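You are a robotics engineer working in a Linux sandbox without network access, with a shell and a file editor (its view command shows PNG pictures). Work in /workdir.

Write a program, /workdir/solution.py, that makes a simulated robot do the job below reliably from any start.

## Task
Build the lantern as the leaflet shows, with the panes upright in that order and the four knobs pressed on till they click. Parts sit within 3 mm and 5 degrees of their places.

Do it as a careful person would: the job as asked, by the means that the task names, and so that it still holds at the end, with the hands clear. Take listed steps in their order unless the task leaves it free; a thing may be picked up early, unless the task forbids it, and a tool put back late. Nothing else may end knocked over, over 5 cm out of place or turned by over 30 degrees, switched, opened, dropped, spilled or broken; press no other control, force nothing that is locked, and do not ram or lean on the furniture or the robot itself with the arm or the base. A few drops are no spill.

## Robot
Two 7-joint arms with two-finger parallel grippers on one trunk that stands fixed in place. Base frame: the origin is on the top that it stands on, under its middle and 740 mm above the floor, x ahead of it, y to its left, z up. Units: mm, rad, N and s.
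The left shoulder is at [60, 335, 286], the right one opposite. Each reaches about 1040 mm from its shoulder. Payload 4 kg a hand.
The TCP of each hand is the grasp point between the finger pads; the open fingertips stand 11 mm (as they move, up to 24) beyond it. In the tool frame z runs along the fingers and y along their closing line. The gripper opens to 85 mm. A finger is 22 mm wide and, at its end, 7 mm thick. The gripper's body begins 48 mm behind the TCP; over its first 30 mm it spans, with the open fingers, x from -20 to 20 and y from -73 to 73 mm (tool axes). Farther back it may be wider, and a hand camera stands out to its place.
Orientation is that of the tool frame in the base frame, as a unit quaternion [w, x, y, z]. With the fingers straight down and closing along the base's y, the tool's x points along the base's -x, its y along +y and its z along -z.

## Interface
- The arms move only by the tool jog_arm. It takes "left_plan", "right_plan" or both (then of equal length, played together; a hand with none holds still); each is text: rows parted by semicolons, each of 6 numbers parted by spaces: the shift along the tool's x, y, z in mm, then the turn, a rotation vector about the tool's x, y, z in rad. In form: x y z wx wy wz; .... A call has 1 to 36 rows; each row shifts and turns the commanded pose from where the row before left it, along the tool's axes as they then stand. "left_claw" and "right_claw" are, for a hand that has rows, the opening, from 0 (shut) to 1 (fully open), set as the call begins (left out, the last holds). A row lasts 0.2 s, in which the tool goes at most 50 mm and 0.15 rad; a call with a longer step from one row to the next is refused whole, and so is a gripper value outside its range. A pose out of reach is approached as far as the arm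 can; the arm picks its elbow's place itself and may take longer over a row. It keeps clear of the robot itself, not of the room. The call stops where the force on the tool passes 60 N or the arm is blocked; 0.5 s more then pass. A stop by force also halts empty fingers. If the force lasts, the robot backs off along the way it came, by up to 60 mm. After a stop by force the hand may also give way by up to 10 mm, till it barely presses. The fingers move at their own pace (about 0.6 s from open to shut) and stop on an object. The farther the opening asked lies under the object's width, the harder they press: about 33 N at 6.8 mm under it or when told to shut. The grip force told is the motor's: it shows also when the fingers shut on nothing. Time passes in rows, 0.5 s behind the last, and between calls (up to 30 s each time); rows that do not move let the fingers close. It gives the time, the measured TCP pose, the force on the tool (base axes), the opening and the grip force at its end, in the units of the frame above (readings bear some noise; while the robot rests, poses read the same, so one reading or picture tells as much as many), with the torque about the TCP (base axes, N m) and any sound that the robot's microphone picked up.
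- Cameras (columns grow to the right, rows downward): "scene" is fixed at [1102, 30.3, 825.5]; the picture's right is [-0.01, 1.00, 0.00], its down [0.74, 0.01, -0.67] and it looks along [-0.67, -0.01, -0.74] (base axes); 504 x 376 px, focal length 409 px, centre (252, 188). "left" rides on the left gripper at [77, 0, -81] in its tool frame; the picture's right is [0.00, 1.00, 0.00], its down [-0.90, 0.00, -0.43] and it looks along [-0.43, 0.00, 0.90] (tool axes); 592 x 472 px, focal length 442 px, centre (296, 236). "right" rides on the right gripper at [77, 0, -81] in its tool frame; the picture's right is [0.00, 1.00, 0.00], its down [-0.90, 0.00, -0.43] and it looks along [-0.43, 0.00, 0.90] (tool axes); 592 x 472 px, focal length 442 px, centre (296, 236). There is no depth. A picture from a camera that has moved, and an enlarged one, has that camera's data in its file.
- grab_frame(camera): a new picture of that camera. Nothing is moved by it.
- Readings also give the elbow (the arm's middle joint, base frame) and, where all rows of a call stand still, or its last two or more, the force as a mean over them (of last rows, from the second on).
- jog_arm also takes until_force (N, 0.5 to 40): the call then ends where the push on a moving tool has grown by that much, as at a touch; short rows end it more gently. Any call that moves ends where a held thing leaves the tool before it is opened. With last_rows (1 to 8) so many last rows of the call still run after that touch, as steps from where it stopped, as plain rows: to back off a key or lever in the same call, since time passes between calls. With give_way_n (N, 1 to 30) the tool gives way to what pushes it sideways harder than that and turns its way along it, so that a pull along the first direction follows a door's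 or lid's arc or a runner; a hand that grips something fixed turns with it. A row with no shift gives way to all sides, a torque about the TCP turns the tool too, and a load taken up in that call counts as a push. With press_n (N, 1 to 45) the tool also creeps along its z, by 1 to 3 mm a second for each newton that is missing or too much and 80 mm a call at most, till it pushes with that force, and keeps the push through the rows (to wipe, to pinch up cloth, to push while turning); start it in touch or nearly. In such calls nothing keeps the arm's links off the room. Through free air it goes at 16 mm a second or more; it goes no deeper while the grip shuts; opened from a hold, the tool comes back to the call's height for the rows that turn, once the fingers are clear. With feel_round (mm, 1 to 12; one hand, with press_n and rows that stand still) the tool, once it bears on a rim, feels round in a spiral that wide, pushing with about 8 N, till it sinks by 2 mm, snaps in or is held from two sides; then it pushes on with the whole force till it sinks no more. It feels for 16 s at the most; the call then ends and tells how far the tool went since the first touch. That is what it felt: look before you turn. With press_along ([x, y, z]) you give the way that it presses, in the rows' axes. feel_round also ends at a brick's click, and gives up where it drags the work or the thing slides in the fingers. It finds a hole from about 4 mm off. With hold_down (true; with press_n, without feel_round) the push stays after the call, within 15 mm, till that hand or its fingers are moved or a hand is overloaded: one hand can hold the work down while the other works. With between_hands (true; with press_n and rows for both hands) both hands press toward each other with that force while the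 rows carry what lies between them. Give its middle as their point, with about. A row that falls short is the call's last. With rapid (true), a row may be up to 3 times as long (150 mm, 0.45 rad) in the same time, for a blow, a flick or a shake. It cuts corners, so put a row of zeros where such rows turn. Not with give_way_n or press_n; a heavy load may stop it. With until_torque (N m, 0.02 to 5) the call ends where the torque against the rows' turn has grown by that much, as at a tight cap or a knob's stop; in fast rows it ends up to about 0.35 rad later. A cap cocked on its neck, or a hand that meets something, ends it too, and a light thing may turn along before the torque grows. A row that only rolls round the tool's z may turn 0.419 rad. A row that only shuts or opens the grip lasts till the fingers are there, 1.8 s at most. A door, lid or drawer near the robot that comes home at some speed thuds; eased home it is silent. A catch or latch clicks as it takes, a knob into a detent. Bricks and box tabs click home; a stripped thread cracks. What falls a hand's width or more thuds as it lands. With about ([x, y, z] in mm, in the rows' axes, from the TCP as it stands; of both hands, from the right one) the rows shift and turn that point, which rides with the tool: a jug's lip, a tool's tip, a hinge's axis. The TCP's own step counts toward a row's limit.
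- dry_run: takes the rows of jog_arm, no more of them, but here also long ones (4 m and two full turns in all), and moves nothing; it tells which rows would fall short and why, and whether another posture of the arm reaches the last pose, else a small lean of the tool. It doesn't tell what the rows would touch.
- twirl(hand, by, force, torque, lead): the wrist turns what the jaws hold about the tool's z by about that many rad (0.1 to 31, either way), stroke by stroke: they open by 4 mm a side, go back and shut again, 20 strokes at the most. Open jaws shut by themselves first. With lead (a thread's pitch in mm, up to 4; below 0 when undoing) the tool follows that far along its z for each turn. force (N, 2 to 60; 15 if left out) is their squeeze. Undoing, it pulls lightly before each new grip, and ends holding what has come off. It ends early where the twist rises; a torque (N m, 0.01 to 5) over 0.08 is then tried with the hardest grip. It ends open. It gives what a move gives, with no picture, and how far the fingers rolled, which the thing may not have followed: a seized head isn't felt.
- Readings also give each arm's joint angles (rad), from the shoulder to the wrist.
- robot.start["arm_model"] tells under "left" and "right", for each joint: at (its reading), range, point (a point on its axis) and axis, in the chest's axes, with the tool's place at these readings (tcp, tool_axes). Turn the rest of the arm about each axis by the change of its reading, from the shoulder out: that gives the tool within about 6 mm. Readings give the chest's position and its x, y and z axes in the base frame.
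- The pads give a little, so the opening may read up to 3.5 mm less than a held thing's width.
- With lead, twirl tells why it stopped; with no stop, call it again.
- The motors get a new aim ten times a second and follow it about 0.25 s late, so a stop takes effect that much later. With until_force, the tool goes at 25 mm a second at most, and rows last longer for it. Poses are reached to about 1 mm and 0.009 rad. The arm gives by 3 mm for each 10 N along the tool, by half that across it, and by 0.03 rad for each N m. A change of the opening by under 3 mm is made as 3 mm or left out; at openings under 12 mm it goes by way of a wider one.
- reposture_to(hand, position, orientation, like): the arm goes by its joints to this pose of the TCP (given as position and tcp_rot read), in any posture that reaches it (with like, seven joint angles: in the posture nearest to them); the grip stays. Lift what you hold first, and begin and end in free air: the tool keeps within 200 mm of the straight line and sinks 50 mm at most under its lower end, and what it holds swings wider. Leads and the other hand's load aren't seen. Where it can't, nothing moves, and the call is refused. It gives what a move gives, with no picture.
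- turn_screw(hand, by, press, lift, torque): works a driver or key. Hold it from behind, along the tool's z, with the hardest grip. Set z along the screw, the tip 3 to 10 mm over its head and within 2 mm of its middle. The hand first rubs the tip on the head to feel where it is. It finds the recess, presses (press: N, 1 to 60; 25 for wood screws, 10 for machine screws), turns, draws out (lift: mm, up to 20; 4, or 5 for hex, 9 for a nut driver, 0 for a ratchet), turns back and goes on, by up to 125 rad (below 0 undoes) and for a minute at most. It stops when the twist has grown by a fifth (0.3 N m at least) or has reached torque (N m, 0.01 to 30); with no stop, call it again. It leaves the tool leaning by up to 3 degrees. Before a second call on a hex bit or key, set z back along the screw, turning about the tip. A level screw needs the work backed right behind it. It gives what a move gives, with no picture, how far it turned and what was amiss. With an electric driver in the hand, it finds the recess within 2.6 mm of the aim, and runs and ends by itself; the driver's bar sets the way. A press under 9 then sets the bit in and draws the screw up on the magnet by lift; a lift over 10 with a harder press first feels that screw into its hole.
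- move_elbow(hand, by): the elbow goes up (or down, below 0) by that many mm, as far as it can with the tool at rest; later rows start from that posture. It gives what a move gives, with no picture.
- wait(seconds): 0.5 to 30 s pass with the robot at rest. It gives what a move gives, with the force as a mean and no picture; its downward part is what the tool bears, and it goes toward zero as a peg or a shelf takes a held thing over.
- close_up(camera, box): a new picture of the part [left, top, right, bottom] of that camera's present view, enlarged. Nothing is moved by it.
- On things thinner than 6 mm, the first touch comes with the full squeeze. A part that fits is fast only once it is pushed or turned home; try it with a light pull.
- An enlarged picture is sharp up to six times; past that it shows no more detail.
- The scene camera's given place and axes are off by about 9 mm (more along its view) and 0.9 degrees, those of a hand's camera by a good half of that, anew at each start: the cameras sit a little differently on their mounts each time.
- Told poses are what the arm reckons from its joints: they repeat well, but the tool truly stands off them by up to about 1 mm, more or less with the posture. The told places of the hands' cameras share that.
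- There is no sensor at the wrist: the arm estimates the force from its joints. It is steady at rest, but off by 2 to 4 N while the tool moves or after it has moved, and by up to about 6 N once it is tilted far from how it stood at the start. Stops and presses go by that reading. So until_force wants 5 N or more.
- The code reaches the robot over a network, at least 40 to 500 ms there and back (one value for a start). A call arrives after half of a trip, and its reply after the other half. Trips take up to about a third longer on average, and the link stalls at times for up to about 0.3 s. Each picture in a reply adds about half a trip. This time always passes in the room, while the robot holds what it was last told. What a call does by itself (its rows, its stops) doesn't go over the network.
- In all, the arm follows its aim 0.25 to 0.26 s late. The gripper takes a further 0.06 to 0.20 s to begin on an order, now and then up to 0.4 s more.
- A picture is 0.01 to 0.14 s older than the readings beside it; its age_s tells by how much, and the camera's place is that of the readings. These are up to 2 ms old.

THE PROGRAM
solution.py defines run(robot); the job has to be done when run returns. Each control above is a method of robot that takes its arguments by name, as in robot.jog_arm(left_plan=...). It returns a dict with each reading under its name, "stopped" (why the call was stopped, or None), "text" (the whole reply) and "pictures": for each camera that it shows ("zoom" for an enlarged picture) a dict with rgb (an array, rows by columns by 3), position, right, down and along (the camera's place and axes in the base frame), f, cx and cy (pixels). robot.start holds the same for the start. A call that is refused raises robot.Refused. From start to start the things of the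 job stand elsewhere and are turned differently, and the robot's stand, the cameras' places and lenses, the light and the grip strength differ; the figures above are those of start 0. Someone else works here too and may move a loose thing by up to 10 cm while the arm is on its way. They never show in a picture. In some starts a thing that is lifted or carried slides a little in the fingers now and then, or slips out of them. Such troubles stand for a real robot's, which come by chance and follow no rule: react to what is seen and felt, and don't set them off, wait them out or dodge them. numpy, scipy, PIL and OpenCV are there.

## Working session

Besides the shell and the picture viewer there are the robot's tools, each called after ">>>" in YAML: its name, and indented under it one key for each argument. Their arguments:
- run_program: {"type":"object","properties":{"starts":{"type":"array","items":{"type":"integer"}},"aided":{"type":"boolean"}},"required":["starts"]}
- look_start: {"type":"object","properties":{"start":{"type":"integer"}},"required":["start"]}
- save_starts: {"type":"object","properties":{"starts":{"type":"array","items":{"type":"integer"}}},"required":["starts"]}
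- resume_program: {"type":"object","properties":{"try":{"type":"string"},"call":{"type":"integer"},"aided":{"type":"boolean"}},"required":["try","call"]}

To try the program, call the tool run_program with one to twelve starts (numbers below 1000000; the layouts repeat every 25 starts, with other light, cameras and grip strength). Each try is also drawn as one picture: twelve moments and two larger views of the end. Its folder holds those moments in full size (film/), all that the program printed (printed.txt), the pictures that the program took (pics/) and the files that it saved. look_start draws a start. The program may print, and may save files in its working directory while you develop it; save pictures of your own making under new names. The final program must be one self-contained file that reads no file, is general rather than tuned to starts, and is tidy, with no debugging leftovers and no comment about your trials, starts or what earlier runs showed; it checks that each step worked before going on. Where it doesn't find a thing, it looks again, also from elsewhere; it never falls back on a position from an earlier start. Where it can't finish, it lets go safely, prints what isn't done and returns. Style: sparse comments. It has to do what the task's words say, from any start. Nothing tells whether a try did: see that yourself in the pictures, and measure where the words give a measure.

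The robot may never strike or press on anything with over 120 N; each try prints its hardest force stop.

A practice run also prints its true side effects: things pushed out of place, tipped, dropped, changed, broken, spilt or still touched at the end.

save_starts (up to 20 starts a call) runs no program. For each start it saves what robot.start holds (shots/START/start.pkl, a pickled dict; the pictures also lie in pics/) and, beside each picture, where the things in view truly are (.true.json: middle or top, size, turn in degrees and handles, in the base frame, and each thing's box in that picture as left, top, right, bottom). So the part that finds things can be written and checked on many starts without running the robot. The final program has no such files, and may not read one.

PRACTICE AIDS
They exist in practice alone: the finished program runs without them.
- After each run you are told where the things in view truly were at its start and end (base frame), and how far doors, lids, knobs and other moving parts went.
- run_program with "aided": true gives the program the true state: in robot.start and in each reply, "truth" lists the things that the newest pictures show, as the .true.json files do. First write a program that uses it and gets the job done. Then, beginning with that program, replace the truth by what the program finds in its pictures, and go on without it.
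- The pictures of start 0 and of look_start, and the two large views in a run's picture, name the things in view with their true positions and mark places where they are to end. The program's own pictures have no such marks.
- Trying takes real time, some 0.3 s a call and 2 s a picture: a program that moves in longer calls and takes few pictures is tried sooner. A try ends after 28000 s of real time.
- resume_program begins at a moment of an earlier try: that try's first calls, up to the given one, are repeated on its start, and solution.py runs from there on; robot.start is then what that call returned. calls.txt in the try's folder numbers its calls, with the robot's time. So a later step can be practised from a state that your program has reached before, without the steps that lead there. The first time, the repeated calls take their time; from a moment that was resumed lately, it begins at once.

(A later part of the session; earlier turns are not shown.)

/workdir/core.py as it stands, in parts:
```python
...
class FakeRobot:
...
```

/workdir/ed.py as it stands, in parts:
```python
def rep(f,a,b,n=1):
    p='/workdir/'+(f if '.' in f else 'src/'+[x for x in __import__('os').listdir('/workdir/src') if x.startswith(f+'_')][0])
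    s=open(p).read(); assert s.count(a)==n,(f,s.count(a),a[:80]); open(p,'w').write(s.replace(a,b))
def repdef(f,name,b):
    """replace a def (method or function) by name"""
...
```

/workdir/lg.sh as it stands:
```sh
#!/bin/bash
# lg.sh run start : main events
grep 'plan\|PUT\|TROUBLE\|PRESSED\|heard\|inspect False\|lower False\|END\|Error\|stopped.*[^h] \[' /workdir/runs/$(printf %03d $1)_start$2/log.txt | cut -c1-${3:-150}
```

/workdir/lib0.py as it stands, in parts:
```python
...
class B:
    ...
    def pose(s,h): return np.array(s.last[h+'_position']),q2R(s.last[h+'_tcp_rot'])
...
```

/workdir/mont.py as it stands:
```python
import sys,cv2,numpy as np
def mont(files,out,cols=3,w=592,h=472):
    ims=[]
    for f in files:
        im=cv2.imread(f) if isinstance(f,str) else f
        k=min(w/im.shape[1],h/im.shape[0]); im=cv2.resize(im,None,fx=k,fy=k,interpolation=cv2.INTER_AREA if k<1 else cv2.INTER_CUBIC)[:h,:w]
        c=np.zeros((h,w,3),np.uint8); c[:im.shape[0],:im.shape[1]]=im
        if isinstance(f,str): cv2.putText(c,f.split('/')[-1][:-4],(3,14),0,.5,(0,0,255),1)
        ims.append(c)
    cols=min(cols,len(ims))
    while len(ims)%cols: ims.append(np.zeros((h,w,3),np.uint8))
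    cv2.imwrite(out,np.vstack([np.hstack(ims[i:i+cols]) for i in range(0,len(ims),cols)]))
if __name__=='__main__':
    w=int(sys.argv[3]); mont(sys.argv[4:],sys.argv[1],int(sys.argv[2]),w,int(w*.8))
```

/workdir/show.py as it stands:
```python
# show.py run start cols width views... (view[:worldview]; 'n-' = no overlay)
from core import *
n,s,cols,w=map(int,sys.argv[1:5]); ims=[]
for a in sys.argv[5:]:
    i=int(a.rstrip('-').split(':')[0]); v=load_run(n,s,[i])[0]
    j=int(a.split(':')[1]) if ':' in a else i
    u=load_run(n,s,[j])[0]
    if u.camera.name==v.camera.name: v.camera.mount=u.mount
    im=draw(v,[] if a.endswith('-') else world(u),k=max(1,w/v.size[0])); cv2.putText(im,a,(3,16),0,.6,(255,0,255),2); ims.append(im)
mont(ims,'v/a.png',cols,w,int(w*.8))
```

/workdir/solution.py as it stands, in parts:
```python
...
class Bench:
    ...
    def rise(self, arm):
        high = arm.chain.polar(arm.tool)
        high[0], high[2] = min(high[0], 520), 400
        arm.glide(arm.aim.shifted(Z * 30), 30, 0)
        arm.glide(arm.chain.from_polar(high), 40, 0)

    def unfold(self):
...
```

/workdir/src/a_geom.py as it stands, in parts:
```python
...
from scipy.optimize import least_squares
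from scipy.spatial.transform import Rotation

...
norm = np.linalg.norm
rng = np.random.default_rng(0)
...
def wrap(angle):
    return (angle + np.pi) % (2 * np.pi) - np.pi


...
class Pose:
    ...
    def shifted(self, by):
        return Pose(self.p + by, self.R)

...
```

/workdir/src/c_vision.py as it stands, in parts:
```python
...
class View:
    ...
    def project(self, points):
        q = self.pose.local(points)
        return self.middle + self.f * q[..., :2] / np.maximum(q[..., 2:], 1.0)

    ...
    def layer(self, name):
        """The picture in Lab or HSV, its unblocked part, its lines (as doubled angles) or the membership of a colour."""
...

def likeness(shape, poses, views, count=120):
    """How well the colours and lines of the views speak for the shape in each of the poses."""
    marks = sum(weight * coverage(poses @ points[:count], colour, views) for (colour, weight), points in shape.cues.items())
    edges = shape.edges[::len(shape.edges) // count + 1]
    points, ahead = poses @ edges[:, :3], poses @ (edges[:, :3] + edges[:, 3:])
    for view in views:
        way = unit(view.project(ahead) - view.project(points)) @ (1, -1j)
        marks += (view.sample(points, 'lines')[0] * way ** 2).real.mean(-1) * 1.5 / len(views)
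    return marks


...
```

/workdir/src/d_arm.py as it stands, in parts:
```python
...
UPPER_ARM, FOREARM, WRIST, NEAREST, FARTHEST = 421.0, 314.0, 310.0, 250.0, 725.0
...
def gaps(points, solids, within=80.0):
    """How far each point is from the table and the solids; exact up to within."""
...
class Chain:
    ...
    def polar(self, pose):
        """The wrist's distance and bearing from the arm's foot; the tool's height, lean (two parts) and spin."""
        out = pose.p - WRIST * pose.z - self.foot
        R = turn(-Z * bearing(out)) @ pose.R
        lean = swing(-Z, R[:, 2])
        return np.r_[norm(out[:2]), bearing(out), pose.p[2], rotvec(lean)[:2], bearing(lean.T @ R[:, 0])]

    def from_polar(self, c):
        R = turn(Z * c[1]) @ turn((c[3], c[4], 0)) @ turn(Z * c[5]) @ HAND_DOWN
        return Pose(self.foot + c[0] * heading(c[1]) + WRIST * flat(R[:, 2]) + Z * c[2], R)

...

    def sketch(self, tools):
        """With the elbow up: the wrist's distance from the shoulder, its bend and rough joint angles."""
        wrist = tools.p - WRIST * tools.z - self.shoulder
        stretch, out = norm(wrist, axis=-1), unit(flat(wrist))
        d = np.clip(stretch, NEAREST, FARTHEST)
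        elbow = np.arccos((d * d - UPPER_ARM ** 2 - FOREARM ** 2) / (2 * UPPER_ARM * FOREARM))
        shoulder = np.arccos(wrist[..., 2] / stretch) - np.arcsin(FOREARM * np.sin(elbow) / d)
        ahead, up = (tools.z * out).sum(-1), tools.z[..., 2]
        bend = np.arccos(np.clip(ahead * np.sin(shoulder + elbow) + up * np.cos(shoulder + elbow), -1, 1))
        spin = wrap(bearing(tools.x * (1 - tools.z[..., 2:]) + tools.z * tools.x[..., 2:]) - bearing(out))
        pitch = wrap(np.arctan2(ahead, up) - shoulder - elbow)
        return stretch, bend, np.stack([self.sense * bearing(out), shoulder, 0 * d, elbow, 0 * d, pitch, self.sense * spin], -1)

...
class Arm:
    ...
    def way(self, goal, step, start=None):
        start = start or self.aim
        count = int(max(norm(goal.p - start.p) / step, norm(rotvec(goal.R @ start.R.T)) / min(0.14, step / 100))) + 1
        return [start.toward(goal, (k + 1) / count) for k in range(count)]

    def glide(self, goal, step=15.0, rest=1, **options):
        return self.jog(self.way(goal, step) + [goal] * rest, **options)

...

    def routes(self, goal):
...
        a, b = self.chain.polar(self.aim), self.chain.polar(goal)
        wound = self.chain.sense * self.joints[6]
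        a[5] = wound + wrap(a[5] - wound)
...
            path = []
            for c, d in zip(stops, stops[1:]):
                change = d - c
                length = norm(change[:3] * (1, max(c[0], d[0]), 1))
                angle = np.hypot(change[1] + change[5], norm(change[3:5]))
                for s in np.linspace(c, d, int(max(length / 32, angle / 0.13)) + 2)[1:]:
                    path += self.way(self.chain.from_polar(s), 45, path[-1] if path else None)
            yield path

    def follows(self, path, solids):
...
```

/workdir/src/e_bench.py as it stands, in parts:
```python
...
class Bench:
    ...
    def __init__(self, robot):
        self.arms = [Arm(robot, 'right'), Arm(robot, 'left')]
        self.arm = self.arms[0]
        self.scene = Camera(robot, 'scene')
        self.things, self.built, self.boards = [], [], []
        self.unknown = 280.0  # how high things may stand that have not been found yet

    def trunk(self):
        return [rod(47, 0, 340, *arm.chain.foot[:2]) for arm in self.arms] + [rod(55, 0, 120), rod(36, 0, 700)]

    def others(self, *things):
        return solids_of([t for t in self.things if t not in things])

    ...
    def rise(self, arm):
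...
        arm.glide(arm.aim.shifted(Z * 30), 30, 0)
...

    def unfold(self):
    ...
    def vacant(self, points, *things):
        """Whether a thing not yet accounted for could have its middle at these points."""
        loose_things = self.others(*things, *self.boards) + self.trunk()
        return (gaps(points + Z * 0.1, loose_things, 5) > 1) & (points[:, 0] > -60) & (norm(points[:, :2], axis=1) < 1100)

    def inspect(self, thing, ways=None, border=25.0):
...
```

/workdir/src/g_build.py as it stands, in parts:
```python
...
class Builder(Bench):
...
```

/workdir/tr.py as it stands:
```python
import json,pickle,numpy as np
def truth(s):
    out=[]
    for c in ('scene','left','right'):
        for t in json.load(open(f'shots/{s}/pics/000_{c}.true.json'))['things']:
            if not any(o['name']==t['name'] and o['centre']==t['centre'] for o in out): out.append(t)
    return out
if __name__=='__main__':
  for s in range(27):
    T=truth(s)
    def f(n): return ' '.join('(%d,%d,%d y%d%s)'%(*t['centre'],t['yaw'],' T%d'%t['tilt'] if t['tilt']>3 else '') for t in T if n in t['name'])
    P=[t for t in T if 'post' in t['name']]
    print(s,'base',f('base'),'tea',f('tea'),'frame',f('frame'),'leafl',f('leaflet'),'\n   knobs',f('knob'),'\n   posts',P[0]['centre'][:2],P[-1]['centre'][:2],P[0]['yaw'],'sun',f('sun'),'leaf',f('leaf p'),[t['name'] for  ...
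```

```bash
cd /workdir && cp -r src src_bak3
cat ed.py; cat > /tmp/e1.py <<'E'
import sys; sys.path.insert(0,'/workdir')
from ed import *
repdef('d','routes','''    def routes(self, goal):
        """Ways to the goal that swing round the arm's foot: the direct one, arches of growing height, then detours."""
        a, b = self.chain.polar(self.aim), self.chain.polar(goal)
        wound = self.chain.sense * self.joints[6]
        a[5] = wound + wrap(a[5] - wound)
        ends = [np.r_[b[:5], spin] for spin in b[5] + np.array([0, -2, 2]) * np.pi if abs(spin) < 3.9]
        ends.sort(key=lambda end: abs(end[5] - a[5]) + 2 * abs(end[5]))
        top = max(a[2], b[2])
        arches = [[(share, top + lift, 0), (1 - share, top + lift, 0)] for lift in (0, 30, 60, 100, 150, 210) for share in (0, 0.2)]
        detours = rng.uniform([(0, a[2], 0), (0.2, top, -50), (1, b[2], 0)],
                              [(0, a[2] + 250, 40), (0.8, 520, 250), (1, b[2] + 250, 40)], (30, 3, 3))
        for end, bends in itertools.chain(itertools.product(ends, [[]] + arches), itertools.product(ends, detours)):
            stops = [a] + [self.chain.raised(a + share * (end - a), height, inward) for share, height, inward in bends] + [end]
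            path = []
            for c, d in zip(stops, stops[1:]):
                change = d - c
                length = norm(change[:3] * (1, max(c[0], d[0]), 1))
                angle = np.hypot(change[1] + change[5], norm(change[3:5]))
                for s in np.linspace(c, d, int(max(length / 32, angle / 0.13)) + 2)[1:]:
                    path += self.way(self.chain.from_polar(s), 45, path[-1] if path else None)
            yield path
''')
rep('d','''    def sketch(self, tools):''','''    def raised(self, c, height, inward=0.0):
        """The polar pose at another height, drawn in as far as the arm's reach demands."""
        rise = height + WRIST * np.cos(norm(c[3:5])) - self.shoulder[2]
        return np.r_[min(c[0] - inward, np.sqrt(max((FARTHEST - 15) ** 2 - rise ** 2, NEAREST ** 2))), c[1], height, c[3:]]

    def sketch(self, tools):''')
rep('e','''        high = arm.chain.polar(arm.tool)
        high[0], high[2] = min(high[0], 520), 400
        arm.glide(arm.aim.shifted(Z * 30), 30, 0)
        arm.glide(arm.chain.from_polar(high), 40, 0)
''','''        high = arm.chain.from_polar(arm.chain.raised(arm.chain.polar(arm.tool), 400))
        arm.glide(arm.aim.shifted(Z * 30), 30, 0)
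        arm.glide(high, 40, 0)
''')
E
python3 /tmp/e1.py
cat > tt.py <<'E'
from core import *
from tr import truth
from scipy.spatial import ConvexHull
ims=[]
def table(view):
    labels,_=ndimage.label(ndimage.binary_opening(ndimage.binary_closing(view.layer('mat')>0.5,iterations=1),iterations=2))
    pix=np.argwhere(labels==1+np.bincount(labels.ravel())[1:].argmax())[:,::-1]
    rays=view.rays(pix); p=view.pose.p-rays*(view.pose.p[2]/np.minimum(rays[:,2],-.05))[:,None]
    return ConvexHull(p[:,:2]),p
import os
S=sorted(int(d) for d in os.listdir('shots') if os.path.exists('shots/%s/start.pkl'%d))
for s in S:
    b=Builder(FakeRobot(s)); v=b.scene.sight
    h,p=table(v)
    T=truth(s); d=[(round((h.equations@np.r_[t['centre'][:2],1]).max()),t['name']) for t in T]
    print(s,max(d)[0],end='; ')
    im=v.rgb[:,:,::-1].copy(); cv2.polylines(im,[v.project(p[h.vertices]).astype(np.int32)],True,(0,0,255),2); ims.append(im)
mont(ims[:20],'v/a.png',5,300,224)
E
python3 tt.py
```

```text
def rep(f,a,b,n=1):
    p='/workdir/'+(f if '.' in f else 'src/'+[x for x in __import__('os').listdir('/workdir/src') if x.startswith(f+'_')][0])
    s=open(p).read(); assert s.count(a)==n,(f,s.count(a),a[:80]); open(p,'w').write(s.replace(a,b))
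def repdef(f,name,b):
    """replace a def (method or function) by name"""
    import re
    p='/workdir/src/'+[x for x in __import__('os').listdir('/workdir/src') if x.startswith(f+'_')][0]
    L=open(p).read().split('\n'); ks=[k for k,l in enumerate(L) if re.match(r'\s*def %s\('%name,l) and len(l)-len(l.lstrip())<=4]; assert len(ks)==1,(name,ks)
    k=ks[0]; ind=len(L[k])-len(L[k].lstrip()); e=k+1
    while e<len(L) and (not L[e].strip() or len(L[e])-len(L[e].lstrip())>ind): e+=1
    while not L[e-1].strip(): e-=1
    if b: L[k:e]=b.strip('\n').split('\n')
    else: del L[k:e+(1 if ind else 2)]
    open(p,'w').write('\n'.join(L))
0 -53; 1 589; 2 -67; 3 -79; 4 -41; 5 -38; 6 -20; 7 -58; 8 66; 9 -92; 10 -46; 11 -44; 12 489; 13 -25; 14 -34; 15 71; 16 550; 17 -110; 18 -90; 19 62; 20 82; 21 -57; 22 27; 23 -42; 24 600; 25 -66; 26 527; 27 -40; 28 -87; 31 -25; 33 435; 34 -110; 35 563; 36 -29; 37 578; 39 -26; 41 574; 42 -94; 43 76; 44 553; 45 599; 51 83; 52 -29; 53 -60; 56 -10; 58 96; 59 -109; 60 123; 61 -76; 62 586; 64 -80; 66 487; 67 -99; 68 -87; 69 91; 70 104; 93 -118; 
```

View /workdir/v/a.png

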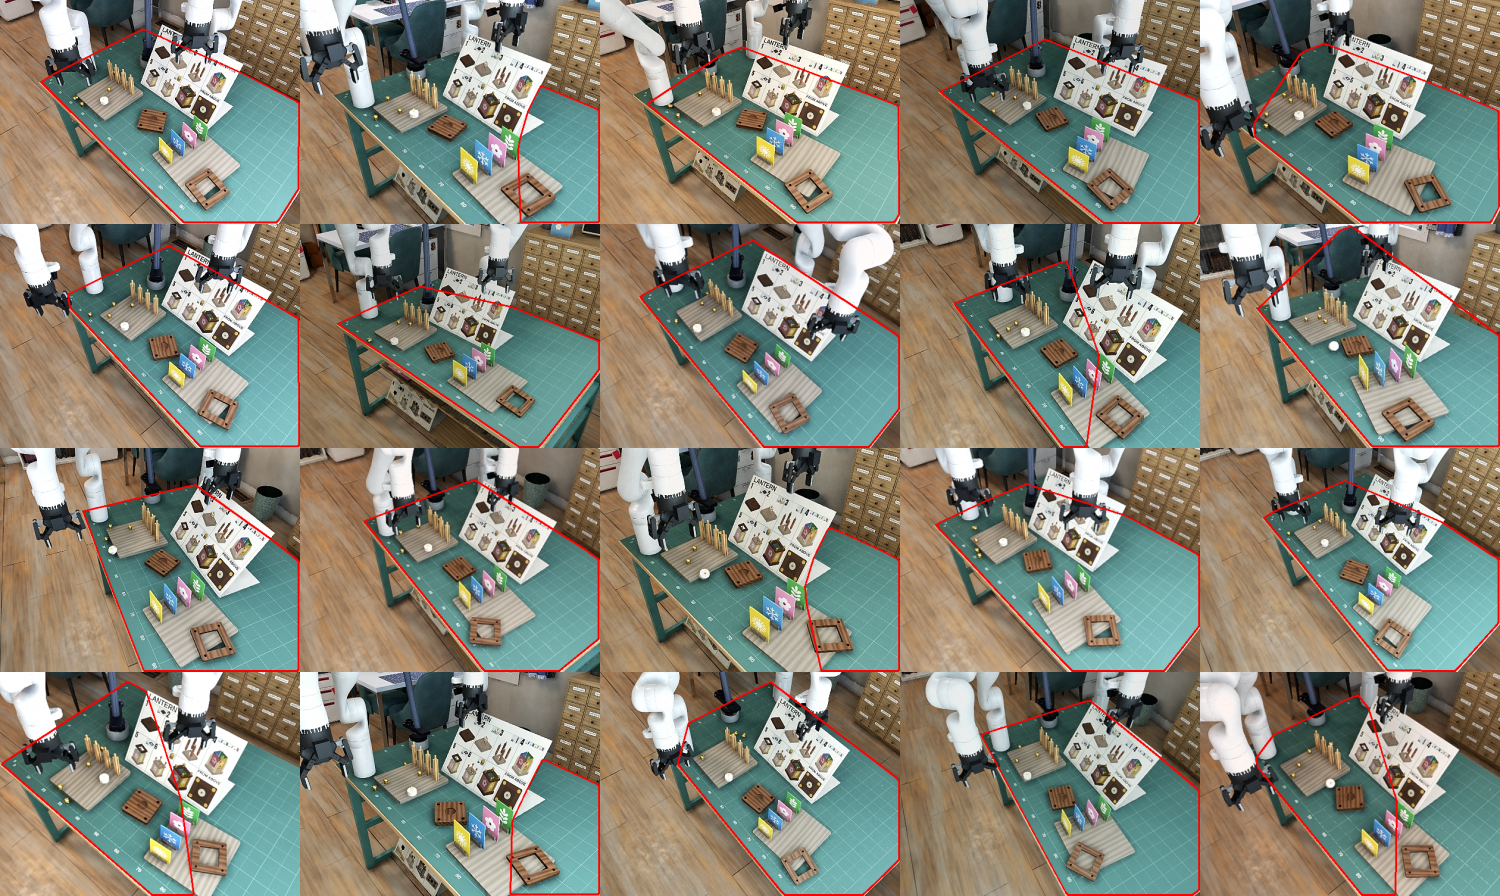

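```bash
cd /workdir && cat > /tmp/e2.py <<'E'
import sys; sys.path.insert(0,'/workdir')
from ed import *
rep('a','from scipy.spatial.transform import Rotation','from scipy.spatial import ConvexHull\nfrom scipy.spatial.transform import Rotation')
rep('c','''def likeness(shape''','''def mat_points(view):
    """Where on the table the view's large patches of mat lie."""
    labels = ndimage.label(ndimage.binary_opening(ndimage.binary_closing(view.layer('mat') > 0.5), iterations=2))[0]
    sizes = np.bincount(labels[labels > 0])
    rays = view.rays(np.argwhere(sizes[labels] > 0.15 * sizes.max())[:, ::-1])
    return view.pose.p - rays * view.pose.p[2] / np.minimum(rays[:, 2:], -0.05)


def likeness(shape''')
rep('e','''        self.unknown = 280.0  # how''','''        self.table = ConvexHull(np.vstack([mat_points(self.scene.sight)] + [arm.chain.foot for arm in self.arms])[:, :2]).equations
        self.unknown = 280.0  # how''')
rep('e','''        loose_things = self.others(*things, *self.boards) + self.trunk()
        return (gaps(points + Z * 0.1, loose_things, 5) > 1) & (points[:, 0] > -60) & (norm(points[:, :2], axis=1) < 1100)
''','''        taken = self.others(*things, *self.boards) + self.trunk()
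        beyond = (points[:, :2] @ self.table[:, :2].T + self.table[:, 2]).max(1)
        return (gaps(points + Z * 0.1, taken, 5) > 1) & (points[:, 0] > -60) & (beyond < 30)
''')
E
python3 /tmp/e2.py
cat > tt.py <<'E'
from core import *
from tr import truth
import os
S=sorted(int(d) for d in os.listdir('shots') if os.path.exists('shots/%s/start.pkl'%d))
for s in S:
    b=Builder(FakeRobot(s))
    T=truth(s); d=[(round((b.table@np.r_[t['centre'][:2],1]).max()),t['name']) for t in T]
    print(s,max(d)[0],round((b.table@(506,804,1)).max()),end='; ')
E
python3 tt.py; python3 sim.py 0 3 4 9 seed=2 drop=0.25
```

```text
0 -53 153; 1 -67 438; 2 -67 460; 3 -79 118; 4 -72 467; 5 -38 182; 6 -20 4; 7 -58 70; 8 -29 248; 9 -92 322; 10 -46 369; 11 -44 401; 12 -97 302; 13 -25 69; 14 -34 74; 15 -57 144; 16 -60 322; 17 -110 442; 18 -90 428; 19 -75 411; 20 -101 415; 21 -57 124; 22 1 409; 23 -42 156; 24 -26 399; 25 -66 226; 26 -60 442; 27 -40 388; 28 -87 120; 31 -25 49; 33 -64 233; 34 -110 400; 35 -56 390; 36 -55 416; 37 -93 256; 39 -26 116; 41 -30 375; 42 -94 416; 43 -77 418; 44 -100 437; 45 -90 304; 51 -53 431; 52 -29 408; 53 -60 -157; 56 -10 -250; 58 -64 235; 59 -109 396; 60 -76 355; 61 -76 451; 62 -86 395; 64 -80 113; 66 -39 425; 67 -99 423; 68 -87 369; 69 -83 293; 70 -105 440; 93 -118 447; 0 FAIL at 9: the snowflake pane does not sit in its place t845 cpu27 maxplan1.4 takes 23 {'drop post': 1, 'drop pane': 3, 'snowflake pane stop': 12}
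3 FAIL at 6: the blossom pane does not sit in its place t693 cpu18 maxplan1.1 takes 18 {'drop pane': 2, 'blossom pane stop': 12, 'noway': 1, 'right arm found no free way': 1}
4 FAIL at 7: the sun pane lies where no hand can take it t766 cpu39 maxplan1.3 takes 31 {'drop tealight': 2, 'drop post': 7, 'post stop': 2, 'drop pane': 1, 'sun pane stop': 1, 'sun pane lies where no hand can take it': 13}
9 FAIL at 9: the snowflake pane does not sit in its place t1021 cpu37 maxplan3.2 takes 29 {'tealight stop': 1, 'str1.4': 1, 'drop post': 4, 'post stop': 2, 'SHORT': 2, 'drop pane': 6, 'snowflake pane stop': 9}
```

```bash
cd /workdir && ./lg.sh 20 24 130 | head -150
```

```text
[c49 t98 v14] plan tealight right tilt 0 True [-0.    0.   29.38] 51 [283.83   0.08  46.32   0.     0.     0.02] cpu 27
[c71 t128 v21] PUT True tealight c[ 484.4 -166.    31. ] yaw-162.7 lean1.3/-16 [ 0.48 -0.32  0.31] [-0.73 -1.12  0.23]
[c80 t138 v24] plan post right tilt 0 True [ 0. -0. 90.] 30 [330.33   0.63 105.07   0.    -0.    -0.65] cpu 36
[c98 t173 v29]   lower False [ 0.54 -0.1  18.66] [ 0.18 -0.03 -0.01]
[c105 t183 v33] PUT True post c[ 447.2 -212.8   72.4] yaw6.1 lean0.2/150 [-0.41  0.43 -0.02] [-0.12 -0.16 -0.83]
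[c115 t196 v36] plan post right tilt 0 True [ 0. -0. 90.] 30 [290.98   0.73 105.25   0.     0.    -0.77] cpu 43
[c140 t241 v45] PUT True post c[ 531.5 -203.    73. ] yaw97.1 lean0.2/23 [0.   0.59 0.32] [ 0.17  0.05 -0.23]
[c150 t256 v48] plan post right tilt 0 True [ 0.  0. 98.] 30 [255.16   0.87 114.26  -0.     0.     0.7 ] cpu 50
[c172 t299 v55] PUT True post c[ 438.  -129.6   72.4] yaw-82.4 lean0.4/73 [-0.23  0.11  0.03] [-0.18 -0.39  0.29]
[c182 t313 v58] plan post right tilt 8 True [ 0.    1.83 97.88] 30 [262.94   1.13 113.44  -0.05   0.12   0.42] cpu 56
[c204 t356 v65] PUT True post c[ 521.4 -119.8   72.1] yaw-172.3 lean0.3/-51 [-0.09 -0.07 -0.17] [-0.28 -0.17  0.2 ]
[c211 t366 v67] plan blossom pane right tilt 0 True [-0.  0. 92.] 17 [656.45   0.21  99.84   0.02   0.    -0.07] cpu 60
[c232 t402 v74] PUT True blossom pane c[ 489.4 -207.7   69.4] yaw-173.2 lean0.1/92 [0.51 0.14 0.07] [ 0.09 -0.01 -0.18]
[c238 t409 v76] plan sun pane right tilt 0 True [-0.  0. 92.] 17 [657.73   0.03 100.44   0.03   0.     0.11] cpu 63
[c259 t446 v83] PUT True sun pane c[ 527.  -161.2   69.5] yaw-82.7 lean0.1/117 [ 0.09  0.4  -0.  ] [ 0.03 -0.09 -0.01]
[c266 t455 v85] plan leaf pane right tilt 0 True [-0.  0. 92.] 17 [662.12   0.29 100.69   0.03  -0.    -0.15] cpu 67
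[c290 t493 v94] PUT True leaf pane c[ 480.2 -123.8   69.6] yaw-172.8 lean0.4/-62 [-0.49 -0.73  0.36] [-0.34 -0.13  0.02]
[c297 t503 v96] plan snowflake pane right tilt 0 True [-0.  0. 92.] 17 [653.63   0.12 101.59   0.03  -0.     0.02] cpu 71
[c318 t541 v103] PUT True snowflake pane c[ 443.4 -171.8   69.7] yaw-82.7 lean0.3/12 [ 0.29 -0.24  0.39] [-0.34 -0.03 -0.15]
[c324 t548 v105] plan frame right tilt 22 True [-9.11 44.   26.99] 38 [690.56   0.23  35.14   0.02  -0.39   0.05] cpu 75
[c345 t581 v112] PUT True frame c[ 484.7 -166.2  124.9] yaw7.1 lean0.2/-168 [ 0.28  0.06 -0.18] [ 0.02 -0.23 -1.37]
[c354 t594 v115] plan knob right tilt 30 True [-2.94  0.   32.09] 33.4 [285.82   0.23  32.75  -0.19   0.31   1.2 ] cpu 84
[c372 t626 v120]   lower False [-0.41 -0.16 15.19] [ 0.22 -0.71 -0.14]
[c376 t631 v122]   lower False [-0.51 -0.11 15.27] [ 0.32 -0.79 -0.11]
[c383 t638 v126]   lower False [-0.22 -0.29 15.57] [-0.09 -0.02 -0.09]
[c387 t643 v128]   lower False [ 0.19  0.01 15.34] [ 0.07 -0.12 -0.01]
[c391 t648 v130]   lower False [ 0.4   0.28 15.59] [ 0.11 -0.17 -0.03]
[c396 t651 v134] TROUBLE the knob has shifted in the fingers
[c413 t671 v142] PUT True knob c[ 438.  -129.8  142.4] yaw-151.3 lean0.5/-180 [-0.18 -0.01  1.52] [0.24 0.45 0.29]
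[c420 t683 v144]     jog_arm None ['heard: snap']
[c423 t685 v146] PRESSED True
[c432 t700 v149] plan knob right tilt 38 True [-17.73   0.    24.61] 33.4 [286.38   0.59  27.91  -0.4    0.76  -2.5 ] cpu 94
[c456 t744 v156] PUT True knob c[ 448.5 -212.8  142.4] yaw78.9 lean0.5/-132 [-0.24 -0.23  2.29] [-0.27 -0.46  0.48]
[c462 t756 v158]     jog_arm None ['heard: snap']
[c465 t759 v160] PRESSED True
[c474 t772 v163] plan knob right tilt 30 False [-10.     0.    28.32] 37 [287.68   1.2   29.38   0.08   0.52  -0.16] cpu 101
[c491 t807 v165] PUT False knob c[ 480.3 -320.    10.5] yaw-179.8 lean0.1/-147 [  48.67  118.74 -129.95] [-0.06  0.09  1.49]
[c491 t807 v165] TROUBLE the knob does not sit in its place
[c500 t816 v168] plan knob right tilt 0 False [-0.  0. 28.] 37 [417.7    0.03  28.61   0.     0.     0.49] cpu 105
[c516 t846 v170] PUT False knob c[ 580.3 -299.8    9.2] yaw-179.8 lean0.3/-135 [ -50.85   96.27 -131.3 ] [-0.23  0.23  1.5 ]
[c516 t846 v170] TROUBLE the knob does not sit in its place
[c525 t855 v173] plan knob right tilt 0 False [-0.  0. 28.] 37 [520.8    0.06  28.5    0.     0.     0.82] cpu 110
[c541 t883 v175] PUT False knob c[ 480.5 -319.9   11.4] yaw-149.9 lean0.3/78 [ 101.4    78.51 -129.1 ] [ 0.19 -0.17  1.4 ]
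[c541 t883 v175] TROUBLE the knob does not sit in its place
[c550 t893 v178] plan knob right tilt 0 False [-0.  0. 28.] 37 [420.02   0.02  28.97   0.     0.    -0.55] cpu 114
[c566 t923 v180] PUT False knob c[ 579.9 -299.7   12.1] yaw-120.3 lean0.1/-60 [  58.04   91.77 -128.38] [-0.1   0.06  1.01]
[c566 t923 v180] TROUBLE the knob does not sit in its place
[c575 t932 v183] plan knob right tilt 0 False [-0.  0. 28.] 37 [520.29   0.06  28.36   0.     0.    -0.93] cpu 119
[c591 t959 v185] PUT False knob c[ 480.  -320.1   11.3] yaw149.9 lean0.2/-15 [ -16.95  127.45 -129.24] [ 0.06 -0.22  1.14]
[c591 t959 v185] TROUBLE the knob does not sit in its place
[c600 t970 v188] plan knob right tilt 0 False [-0.  0. 28.] 37 [419.87   0.02  28.66   0.     0.    -1.42] cpu 124
[c616 t997 v190] PUT False knob c[ 579.8 -300.4   11.3] yaw119.7 lean0.1/-120 [-109.04    4.83 -129.18] [-0.1  -0.06  1.01]
[c616 t997 v190] TROUBLE the knob does not sit in its place
[c625 t1007 v193] plan knob right tilt 0 False [-0.  0. 28.] 37 [520.92   0.06  28.89   0.     0.    -1.98] cpu 128
[c641 t1037 v195] PUT False knob c[ 480.3 -320.4   12.2] yaw89.8 lean0.1/45 [-119.1    48.68 -128.32] [0.08 0.08 1.11]
[c641 t1037 v195] TROUBLE the knob does not sit in its place
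[c650 t1047 v198] plan knob right tilt 7 False [ 2.22  0.   27.85] 37 [414.12  -0.08  28.19   0.13  -0.01   1.47] cpu 133
[c650 t1047 v198] TROUBLE the right arm found no free way
[c659 t1065 v201] plan knob right tilt 30 True [-9.    0.   28.59] 33.4 [284.46   0.53  44.67   0.01   0.52  -0.01] cpu 137
[c677 t1096 v206]   lower False [-0.14 -0.76 15.  ] [-0.19  0.23  0.28]
[c681 t1102 v208]   lower False [-0.04  0.22 15.27] [-0.21  0.22  0.34]
[c685 t1107 v210]   lower False [ 0.35 -0.15 16.22] [-0.1   0.2   0.35]
[c689 t1112 v212]   lower False [ 0.69  0.34 15.91] [-0.19  0.24  0.32]
[c696 t1120 v216] PUT True knob c[ 533.3 -203.1  143.8] yaw148.9 lean0.9/118 [-2.07 -0.31  3.03] [0.44 0.76 0.36]
[c702 t1132 v218]     jog_arm None ['heard: snap']
[c705 t1134 v220] PRESSED True
[c714 t1147 v223] plan knob right tilt 0 False [-0.  0. 28.] 37 [420.1    0.02  28.21   0.     0.    -0.02] cpu 146
[c714 t1147 v223] TROUBLE the right arm found no free way
[c723 t1161 v226] plan knob right tilt 0 False [-0.  0. 28.] 37 [420.49   0.02  28.38   0.     0.     0.85] cpu 150
[c739 t1190 v228] PUT False knob c[ 580.4 -299.9   11. ] yaw-179.8 lean0.2/135 [ -64.01  178.81 -128.49] [0.11 0.12 1.65]
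[c739 t1190 v228] TROUBLE the knob does not sit in its place
[c748 t1201 v231] plan knob right tilt 0 False [-0.  0. 28.] 37 [521.19   0.06  28.86   0.     0.     0.81] cpu 155
[c764 t1231 v233] PUT False knob c[ 479.8 -319.6   11.9] yaw-120.0 lean0.2/-105 [ 192.14   69.21 -127.59] [-0.04  0.16  1.43]
[c764 t1231 v233] TROUBLE the knob does not sit in its place
[c773 t1240 v236] plan knob right tilt 0 False [-0.  0. 28.] 37 [420.18   0.03  29.27   0.     0.    -0.9 ] cpu 160
[c789 t1270 v238] PUT False knob c[ 580.4 -300.    12.3] yaw-120.3 lean0.0/-120 [ 122.97  144.85 -127.19] [-0.    0.    1.17]
[c789 t1270 v238] TROUBLE the knob does not sit in its place
[c798 t1279 v241] plan knob right tilt 0 False [-0.  0. 28.] 37 [520.61   0.06  28.35   0.     0.    -0.93] cpu 164
[c814 t1306 v243] PUT False knob c[ 480.  -319.9   11.6] yaw119.9 lean0.2/-120 [-156.34  131.67 -127.86] [-0.2  -0.12  1.32]
[c814 t1306 v243] TROUBLE the knob does not sit in its place
[c823 t1318 v246] plan knob right tilt 0 False [-0.  0. 28.] 37 [420.09   0.02  28.05   0.     0.    -1.94] cpu 169
[c839 t1350 v248] PUT False knob c[ 580.  -299.9   10.8] yaw120.2 lean0.3/-146 [-186.65   34.36 -128.66] [-0.26 -0.02  1.58]
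[c839 t1350 v248] TROUBLE the knob does not sit in its place
[c848 t1361 v251] plan knob right tilt 0 False [-0.  0. 28.] 37 [521.06   0.06  28.74   0.     0.    -1.98] cpu 174
[c851 t1370 v252] TROUBLE the knob is no longer where it was seen
[c860 t1380 v255] inspect False knob c[ 580.3 -300.6   11.4] yaw111.8 lean179.1/-5
[c875 t1408 v260] plan knob right tilt 38 True [16.14  0.   25.82] 33.4 [508.89  -0.21  27.17   0.8    0.02  -1.56] cpu 185
[c902 t1455 v267] PUT True knob c[ 521.5 -119.   141.4] yaw-131.3 lean0.6/102 [0.07 0.79 2.  ] [ 0.45 -0.34 -0.03]
[c908 t1466 v269]     jog_arm None ['heard: snap']
[c911 t1468 v271] PRESSED True
[c913 t1474 v271] END cpu 187.734733261
```

```bash
cd /workdir && grep "inspect.*knob\|took knob" runs/020_start24/log.txt | cut -c1-120 | head -40; sed -n '/^\[c354/,/^\[c413/p' runs/020_start24/log.txt | cut -c1-170 | grep -v likeliest
```

```text
[c354 t594 v115] inspect True knob c[ 256.1 -340.8   11.8] yaw19.6 lean17.8/-57
[c362 t612 v116] took knob c[ 256.2 -342.    42.2] yaw-102.5 lean17.5/-56 width 19.1 32.9
[c432 t700 v149] inspect True knob c[ 177.8 -388.5    9.5] yaw157.6 lean86.5/67
[c443 t725 v150] took knob c[ 179.2 -388.3   39.7] yaw127.6 lean86.4/66 width 19.1 32.5
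[c474 t772 v163] inspect True knob c[  81.  -204.6   11.8] yaw72.0 lean150.8/-4
[c482 t788 v164] took knob c[  81.3 -203.    41.3] yaw-119.9 lean0.4/-123 width 19.1 33.0
[c500 t816 v168] inspect True knob c[ 477.5 -315.8   11.3] yaw47.4 lean150.2/-58
[c508 t833 v169] took knob c[ 477.8 -315.8   41.4] yaw-149.7 lean0.5/-165 width 19.1 32.7
[c525 t855 v173] inspect True knob c[ 579.9 -300.1   11.2] yaw-0.3 lean177.5/167
[c533 t871 v174] took knob c[ 580.8 -300.    40.9] yaw-130.1 lean0.3/-92 width 18.9 32.9
[c550 t893 v178] inspect True knob c[ 479.9 -319.7   11.7] yaw-129.9 lean179.5/-131
[c558 t909 v179] took knob c[ 480.6 -319.9   41.9] yaw150.2 lean0.3/-78 width 19.1 32.8
[c575 t932 v183] inspect True knob c[ 579.5 -300.7   11.1] yaw-58.8 lean178.7/-35
[c583 t946 v184] took knob c[ 579.1 -300.3   40.9] yaw129.6 lean0.3/-160 width 19.1 32.7
[c600 t970 v188] inspect True knob c[ 479.7 -319.9   11.4] yaw9.4 lean178.4/-24
[c608 t985 v189] took knob c[ 479.5 -320.7   41.4] yaw99.9 lean0.0/100 width 19.1 32.0
[c625 t1007 v193] inspect True knob c[ 580.  -299.8   11.6] yaw-121.9 lean178.7/27
[c633 t1025 v194] took knob c[ 579.3 -300.4   42.6] yaw70.4 lean0.7/-86 width 19.6 32.9
[c650 t1047 v198] inspect True knob c[ 480.3 -320.3   11. ] yaw81.6 lean178.7/-143
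[c659 t1065 v201] inspect True knob c[ 162.7 -267.2   26.8] yaw-20.2 lean0.0/151
[c667 t1081 v202] took knob c[ 162.5 -267.    57.1] yaw-150.4 lean0.1/-157 width 19.1 32.9
[c714 t1147 v223] inspect True knob c[ 480.  -320.    10.9] yaw135.6 lean179.3/-37
[c723 t1161 v226] inspect True knob c[ 480.4 -320.2   11.1] yaw-82.9 lean178.5/-34
[c731 t1177 v227] took knob c[ 480.1 -319.5   40.8] yaw-129.9 lean0.4/-173 width 19.1 33.0
[c748 t1201 v231] inspect True knob c[ 580.3 -299.9   11.6] yaw175.6 lean177.0/150
[c756 t1219 v232] took knob c[ 580.2 -299.2   41.3] yaw-129.6 lean0.2/70 width 18.9 33.0
[c773 t1240 v236] inspect True knob c[ 480.  -319.6   12. ] yaw156.6 lean178.9/125
[c781 t1256 v237] took knob c[ 480.9 -319.5   42.4] yaw130.0 lean0.4/-171 width 18.9 33.1
[c798 t1279 v241] inspect True knob c[ 579.8 -300.8   11. ] yaw-92.1 lean179.9/-137
[c806 t1294 v242] took knob c[ 579.3 -300.9   41.8] yaw129.8 lean0.2/20 width 19.6 32.9
[c823 t1318 v246] inspect True knob c[ 480.  -320.2   10.7] yaw-13.8 lean179.5/-9
[c831 t1338 v247] took knob c[ 480.5 -319.8   40.6] yaw69.6 lean0.0/70 width 19.1 32.9
[c848 t1361 v251] inspect True knob c[ 580.2 -299.8   11.4] yaw111.8 lean179.1/-5
[c860 t1380 v255] inspect False knob c[ 580.3 -300.6   11.4] yaw111.8 lean179.1/-5
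[c875 t1408 v260] inspect True knob c[ 600.3 -202.6    9.4] yaw-8.8 lean83.6/-101
[c886 t1433 v261] took knob c[ 601.  -203.9   39.4] yaw71.3 lean83.5/-101 width 19.6 33.3
[c354 t594 v115] inspect True knob c[ 256.1 -340.8   11.8] yaw19.6 lean17.8/-57
[c354 t594 v115] plan knob right tilt 30 True [-2.94  0.   32.09] 33.4 [285.82   0.23  32.75  -0.19   0.31   1.2 ] cpu 84
[c362 t612 v116] took knob c[ 256.2 -342.    42.2] yaw-102.5 lean17.5/-56 width 19.1 32.9
[c367 t617 v118]   watch 2 base c[ 484.4 -166.7    9.5] yaw98.6 lean0.0/0 [0.74, 0.75]
[c367 t617 v118]   gauge 2 0.56 [ 0.23 -0.47  1.06] [-0.05 -0.48 -0.03]
[c367 t617 v118]   off [ 0.03 -0.07 34.89] [ 0.18 -0.75 -0.04] drift [0. 0. 0.] 1
[c370 t621 v120]   watch 2 base c[ 484.  -166.7    9.5] yaw98.7 lean0.0/0 [0.65, 0.75]
[c370 t621 v120]   gauge 2 0.57 [ 0.11 -0.45  1.28] [-0.2  -0.52  0.05]
[c370 t621 v120]   off [-1.01 -0.11 13.44] [ 0.32 -0.77 -0.11] drift [0.63 0.49 0.5 ] 2
[c371 t624 v120]     jog_arm stopped in row 10 (right hand): touch []
[c372 t626 v120]   lower False [-0.41 -0.16 15.19] [ 0.22 -0.71 -0.14]
[c374 t626 v122]   watch 2 base c[ 484.  -166.8    9.5] yaw98.6 lean0.0/0 [0.67, 0.75]
[c374 t626 v122]   gauge 2 0.6 [ 0.01 -0.46  1.37] [-0.29 -0.6   0.1 ]
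[c374 t626 v122]   off [-0.33 -0.04 15.31] [ 0.44 -0.87 -0.08] drift [-0.2  0.1 -0.3] 2
[c375 t629 v122]     jog_arm stopped in row 9 (right hand): touch []
[c376 t631 v122]   lower False [-0.51 -0.11 15.27] [ 0.32 -0.79 -0.11]
[c378 t631 v124]   watch 2 base c[ 483.9 -166.8    9.5] yaw98.6 lean0.0/0 [0.66, 0.75]
[c378 t631 v124]   gauge 2 0.59 [-0.02 -0.49  1.4 ] [-0.37 -0.68  0.15]
[c378 t631 v124]   off [-0.29 -0.24 15.26] [ 0.53 -0.95 -0.08] drift [0.3 0.2 0. ] 2
[c381 t633 v126]   watch 2 base c[ 484.1 -166.9    9.2] yaw98.7 lean0.0/0 [0.65, 0.75]
[c381 t633 v126]   gauge 2 0.57 [ 0.17 -0.54  1.24] [-0.45 -0.66  0.19]
[c381 t633 v126]   off [ 0.19 -0.01 12.73] [ 0.05 -0.09 -0.11] drift [-0.32 -0.11 -0.43] 3
[c382 t636 v126]     jog_arm stopped in row 10 (right hand): touch []
[c383 t638 v126]   lower False [-0.22 -0.29 15.57] [-0.09 -0.02 -0.09]
[c385 t638 v128]   watch 2 base c[ 484.  -166.9    9.4] yaw98.6 lean0.0/0 [0.66, 0.74]
[c385 t638 v128]   gauge 2 0.58 [-0.01 -0.48  1.34] [-0.59 -0.76  0.27]
[c385 t638 v128]   off [-0.4   0.36 15.42] [ 0.2 -0.2 -0. ] drift [-0.5  0.  -0.1] 2
[c386 t642 v128]     jog_arm stopped in row 10 (right hand): touch []
[c387 t643 v128]   lower False [ 0.19  0.01 15.34] [ 0.07 -0.12 -0.01]
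[c389 t643 v130]   watch 2 base c[ 484.  -166.9    9.2] yaw98.6 lean0.0/0 [0.66, 0.75]
[c389 t643 v130]   gauge 2 0.6 [ 0.05 -0.55  1.28] [-0.63 -0.82  0.29]
[c389 t643 v130]   off [ 0.29 -0.33 15.18] [ 0.26 -0.26 -0.02] drift [-0.6  0.5 -0.3] 2
[c390 t647 v130]     jog_arm stopped in row 10 (right hand): touch []
[c391 t648 v130]   lower False [ 0.4   0.28 15.59] [ 0.11 -0.17 -0.03]
[c393 t648 v132]   watch 2 base c[ 484.  -166.8    9.2] yaw98.6 lean0.0/0 [0.67, 0.75]
[c393 t648 v132]   gauge 2 0.6 [ 0.16 -0.53  1.16] [-0.85 -2.97  0.4 ]
[c393 t648 v132]   off [ 1.27  0.98 15.22] [ 0.51 -2.41  0.01] drift [-0.6 -0.7 -0.2] 2
[c396 t651 v134]   watch 2 base c[ 483.9 -167.     9.5] yaw98.5 lean0.0/0 [0.63, 0.74]
[c396 t651 v134]   gauge 2 0.56 [0. 0. 0.] [0. 0. 0.]
[c396 t651 v134] TROUBLE the knob has shifted in the fingers
[c402 t656 v136]   watch 2 base c[ 484.4 -166.9    9.7] yaw98.6 lean0.0/0 [0.63, 0.76]
[c402 t656 v136]   gauge 2 0.64 [ 0.5  -0.14 -0.71] [-0.11  1.92  0.01]
[c402 t656 v136]   off [-0.82 -0.35 35.  ] [ 0.2   2.02 -0.02] drift [0. 0. 0.] 1
[c405 t660 v138]   watch 2 base c[ 484.7 -166.7    9.8] yaw98.6 lean0.0/0 [0.6, 0.75]
[c405 t660 v138]   gauge 2 0.63 [ 0.5  -0.08 -0.63] [-0.45 -1.66  0.13]
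[c405 t660 v138]   off [ 1.23  0.32 12.37] [ 0.27 -3.36 -0.01] drift [0. 0. 0.] 1
[c408 t662 v140]   watch 2 base c[ 484.5 -166.7    9.8] yaw98.6 lean0.0/0 [0.59, 0.75]
[c408 t662 v140]   gauge 2 0.66 [ 0.51 -0.11 -0.67] [-0.52 -1.77  0.15]
[c408 t662 v140]   off [ 0.26  0.33 12.65] [-0.05 -0.79 -0.01] drift [0. 0. 0.] 1
[c409 t668 v140]     jog_arm stopped in row 18 (right hand): touch []
[c409 t668 v140]   lower True [-1.19 -1.27  1.82] [ 0.05 -0.1   0.08]
[c413 t671 v142]   watch 2 base c[ 484.5 -166.9    9.9] yaw98.4 lean0.0/0 [0.63, 0.75]
```

```bash
cd /workdir && python3 show.py 20 24 4 400 166:169 167:169 168:169 199:202 200:202 201:202 253- 254- 258:261 259:261 119 120
```

```text
(no output)
```

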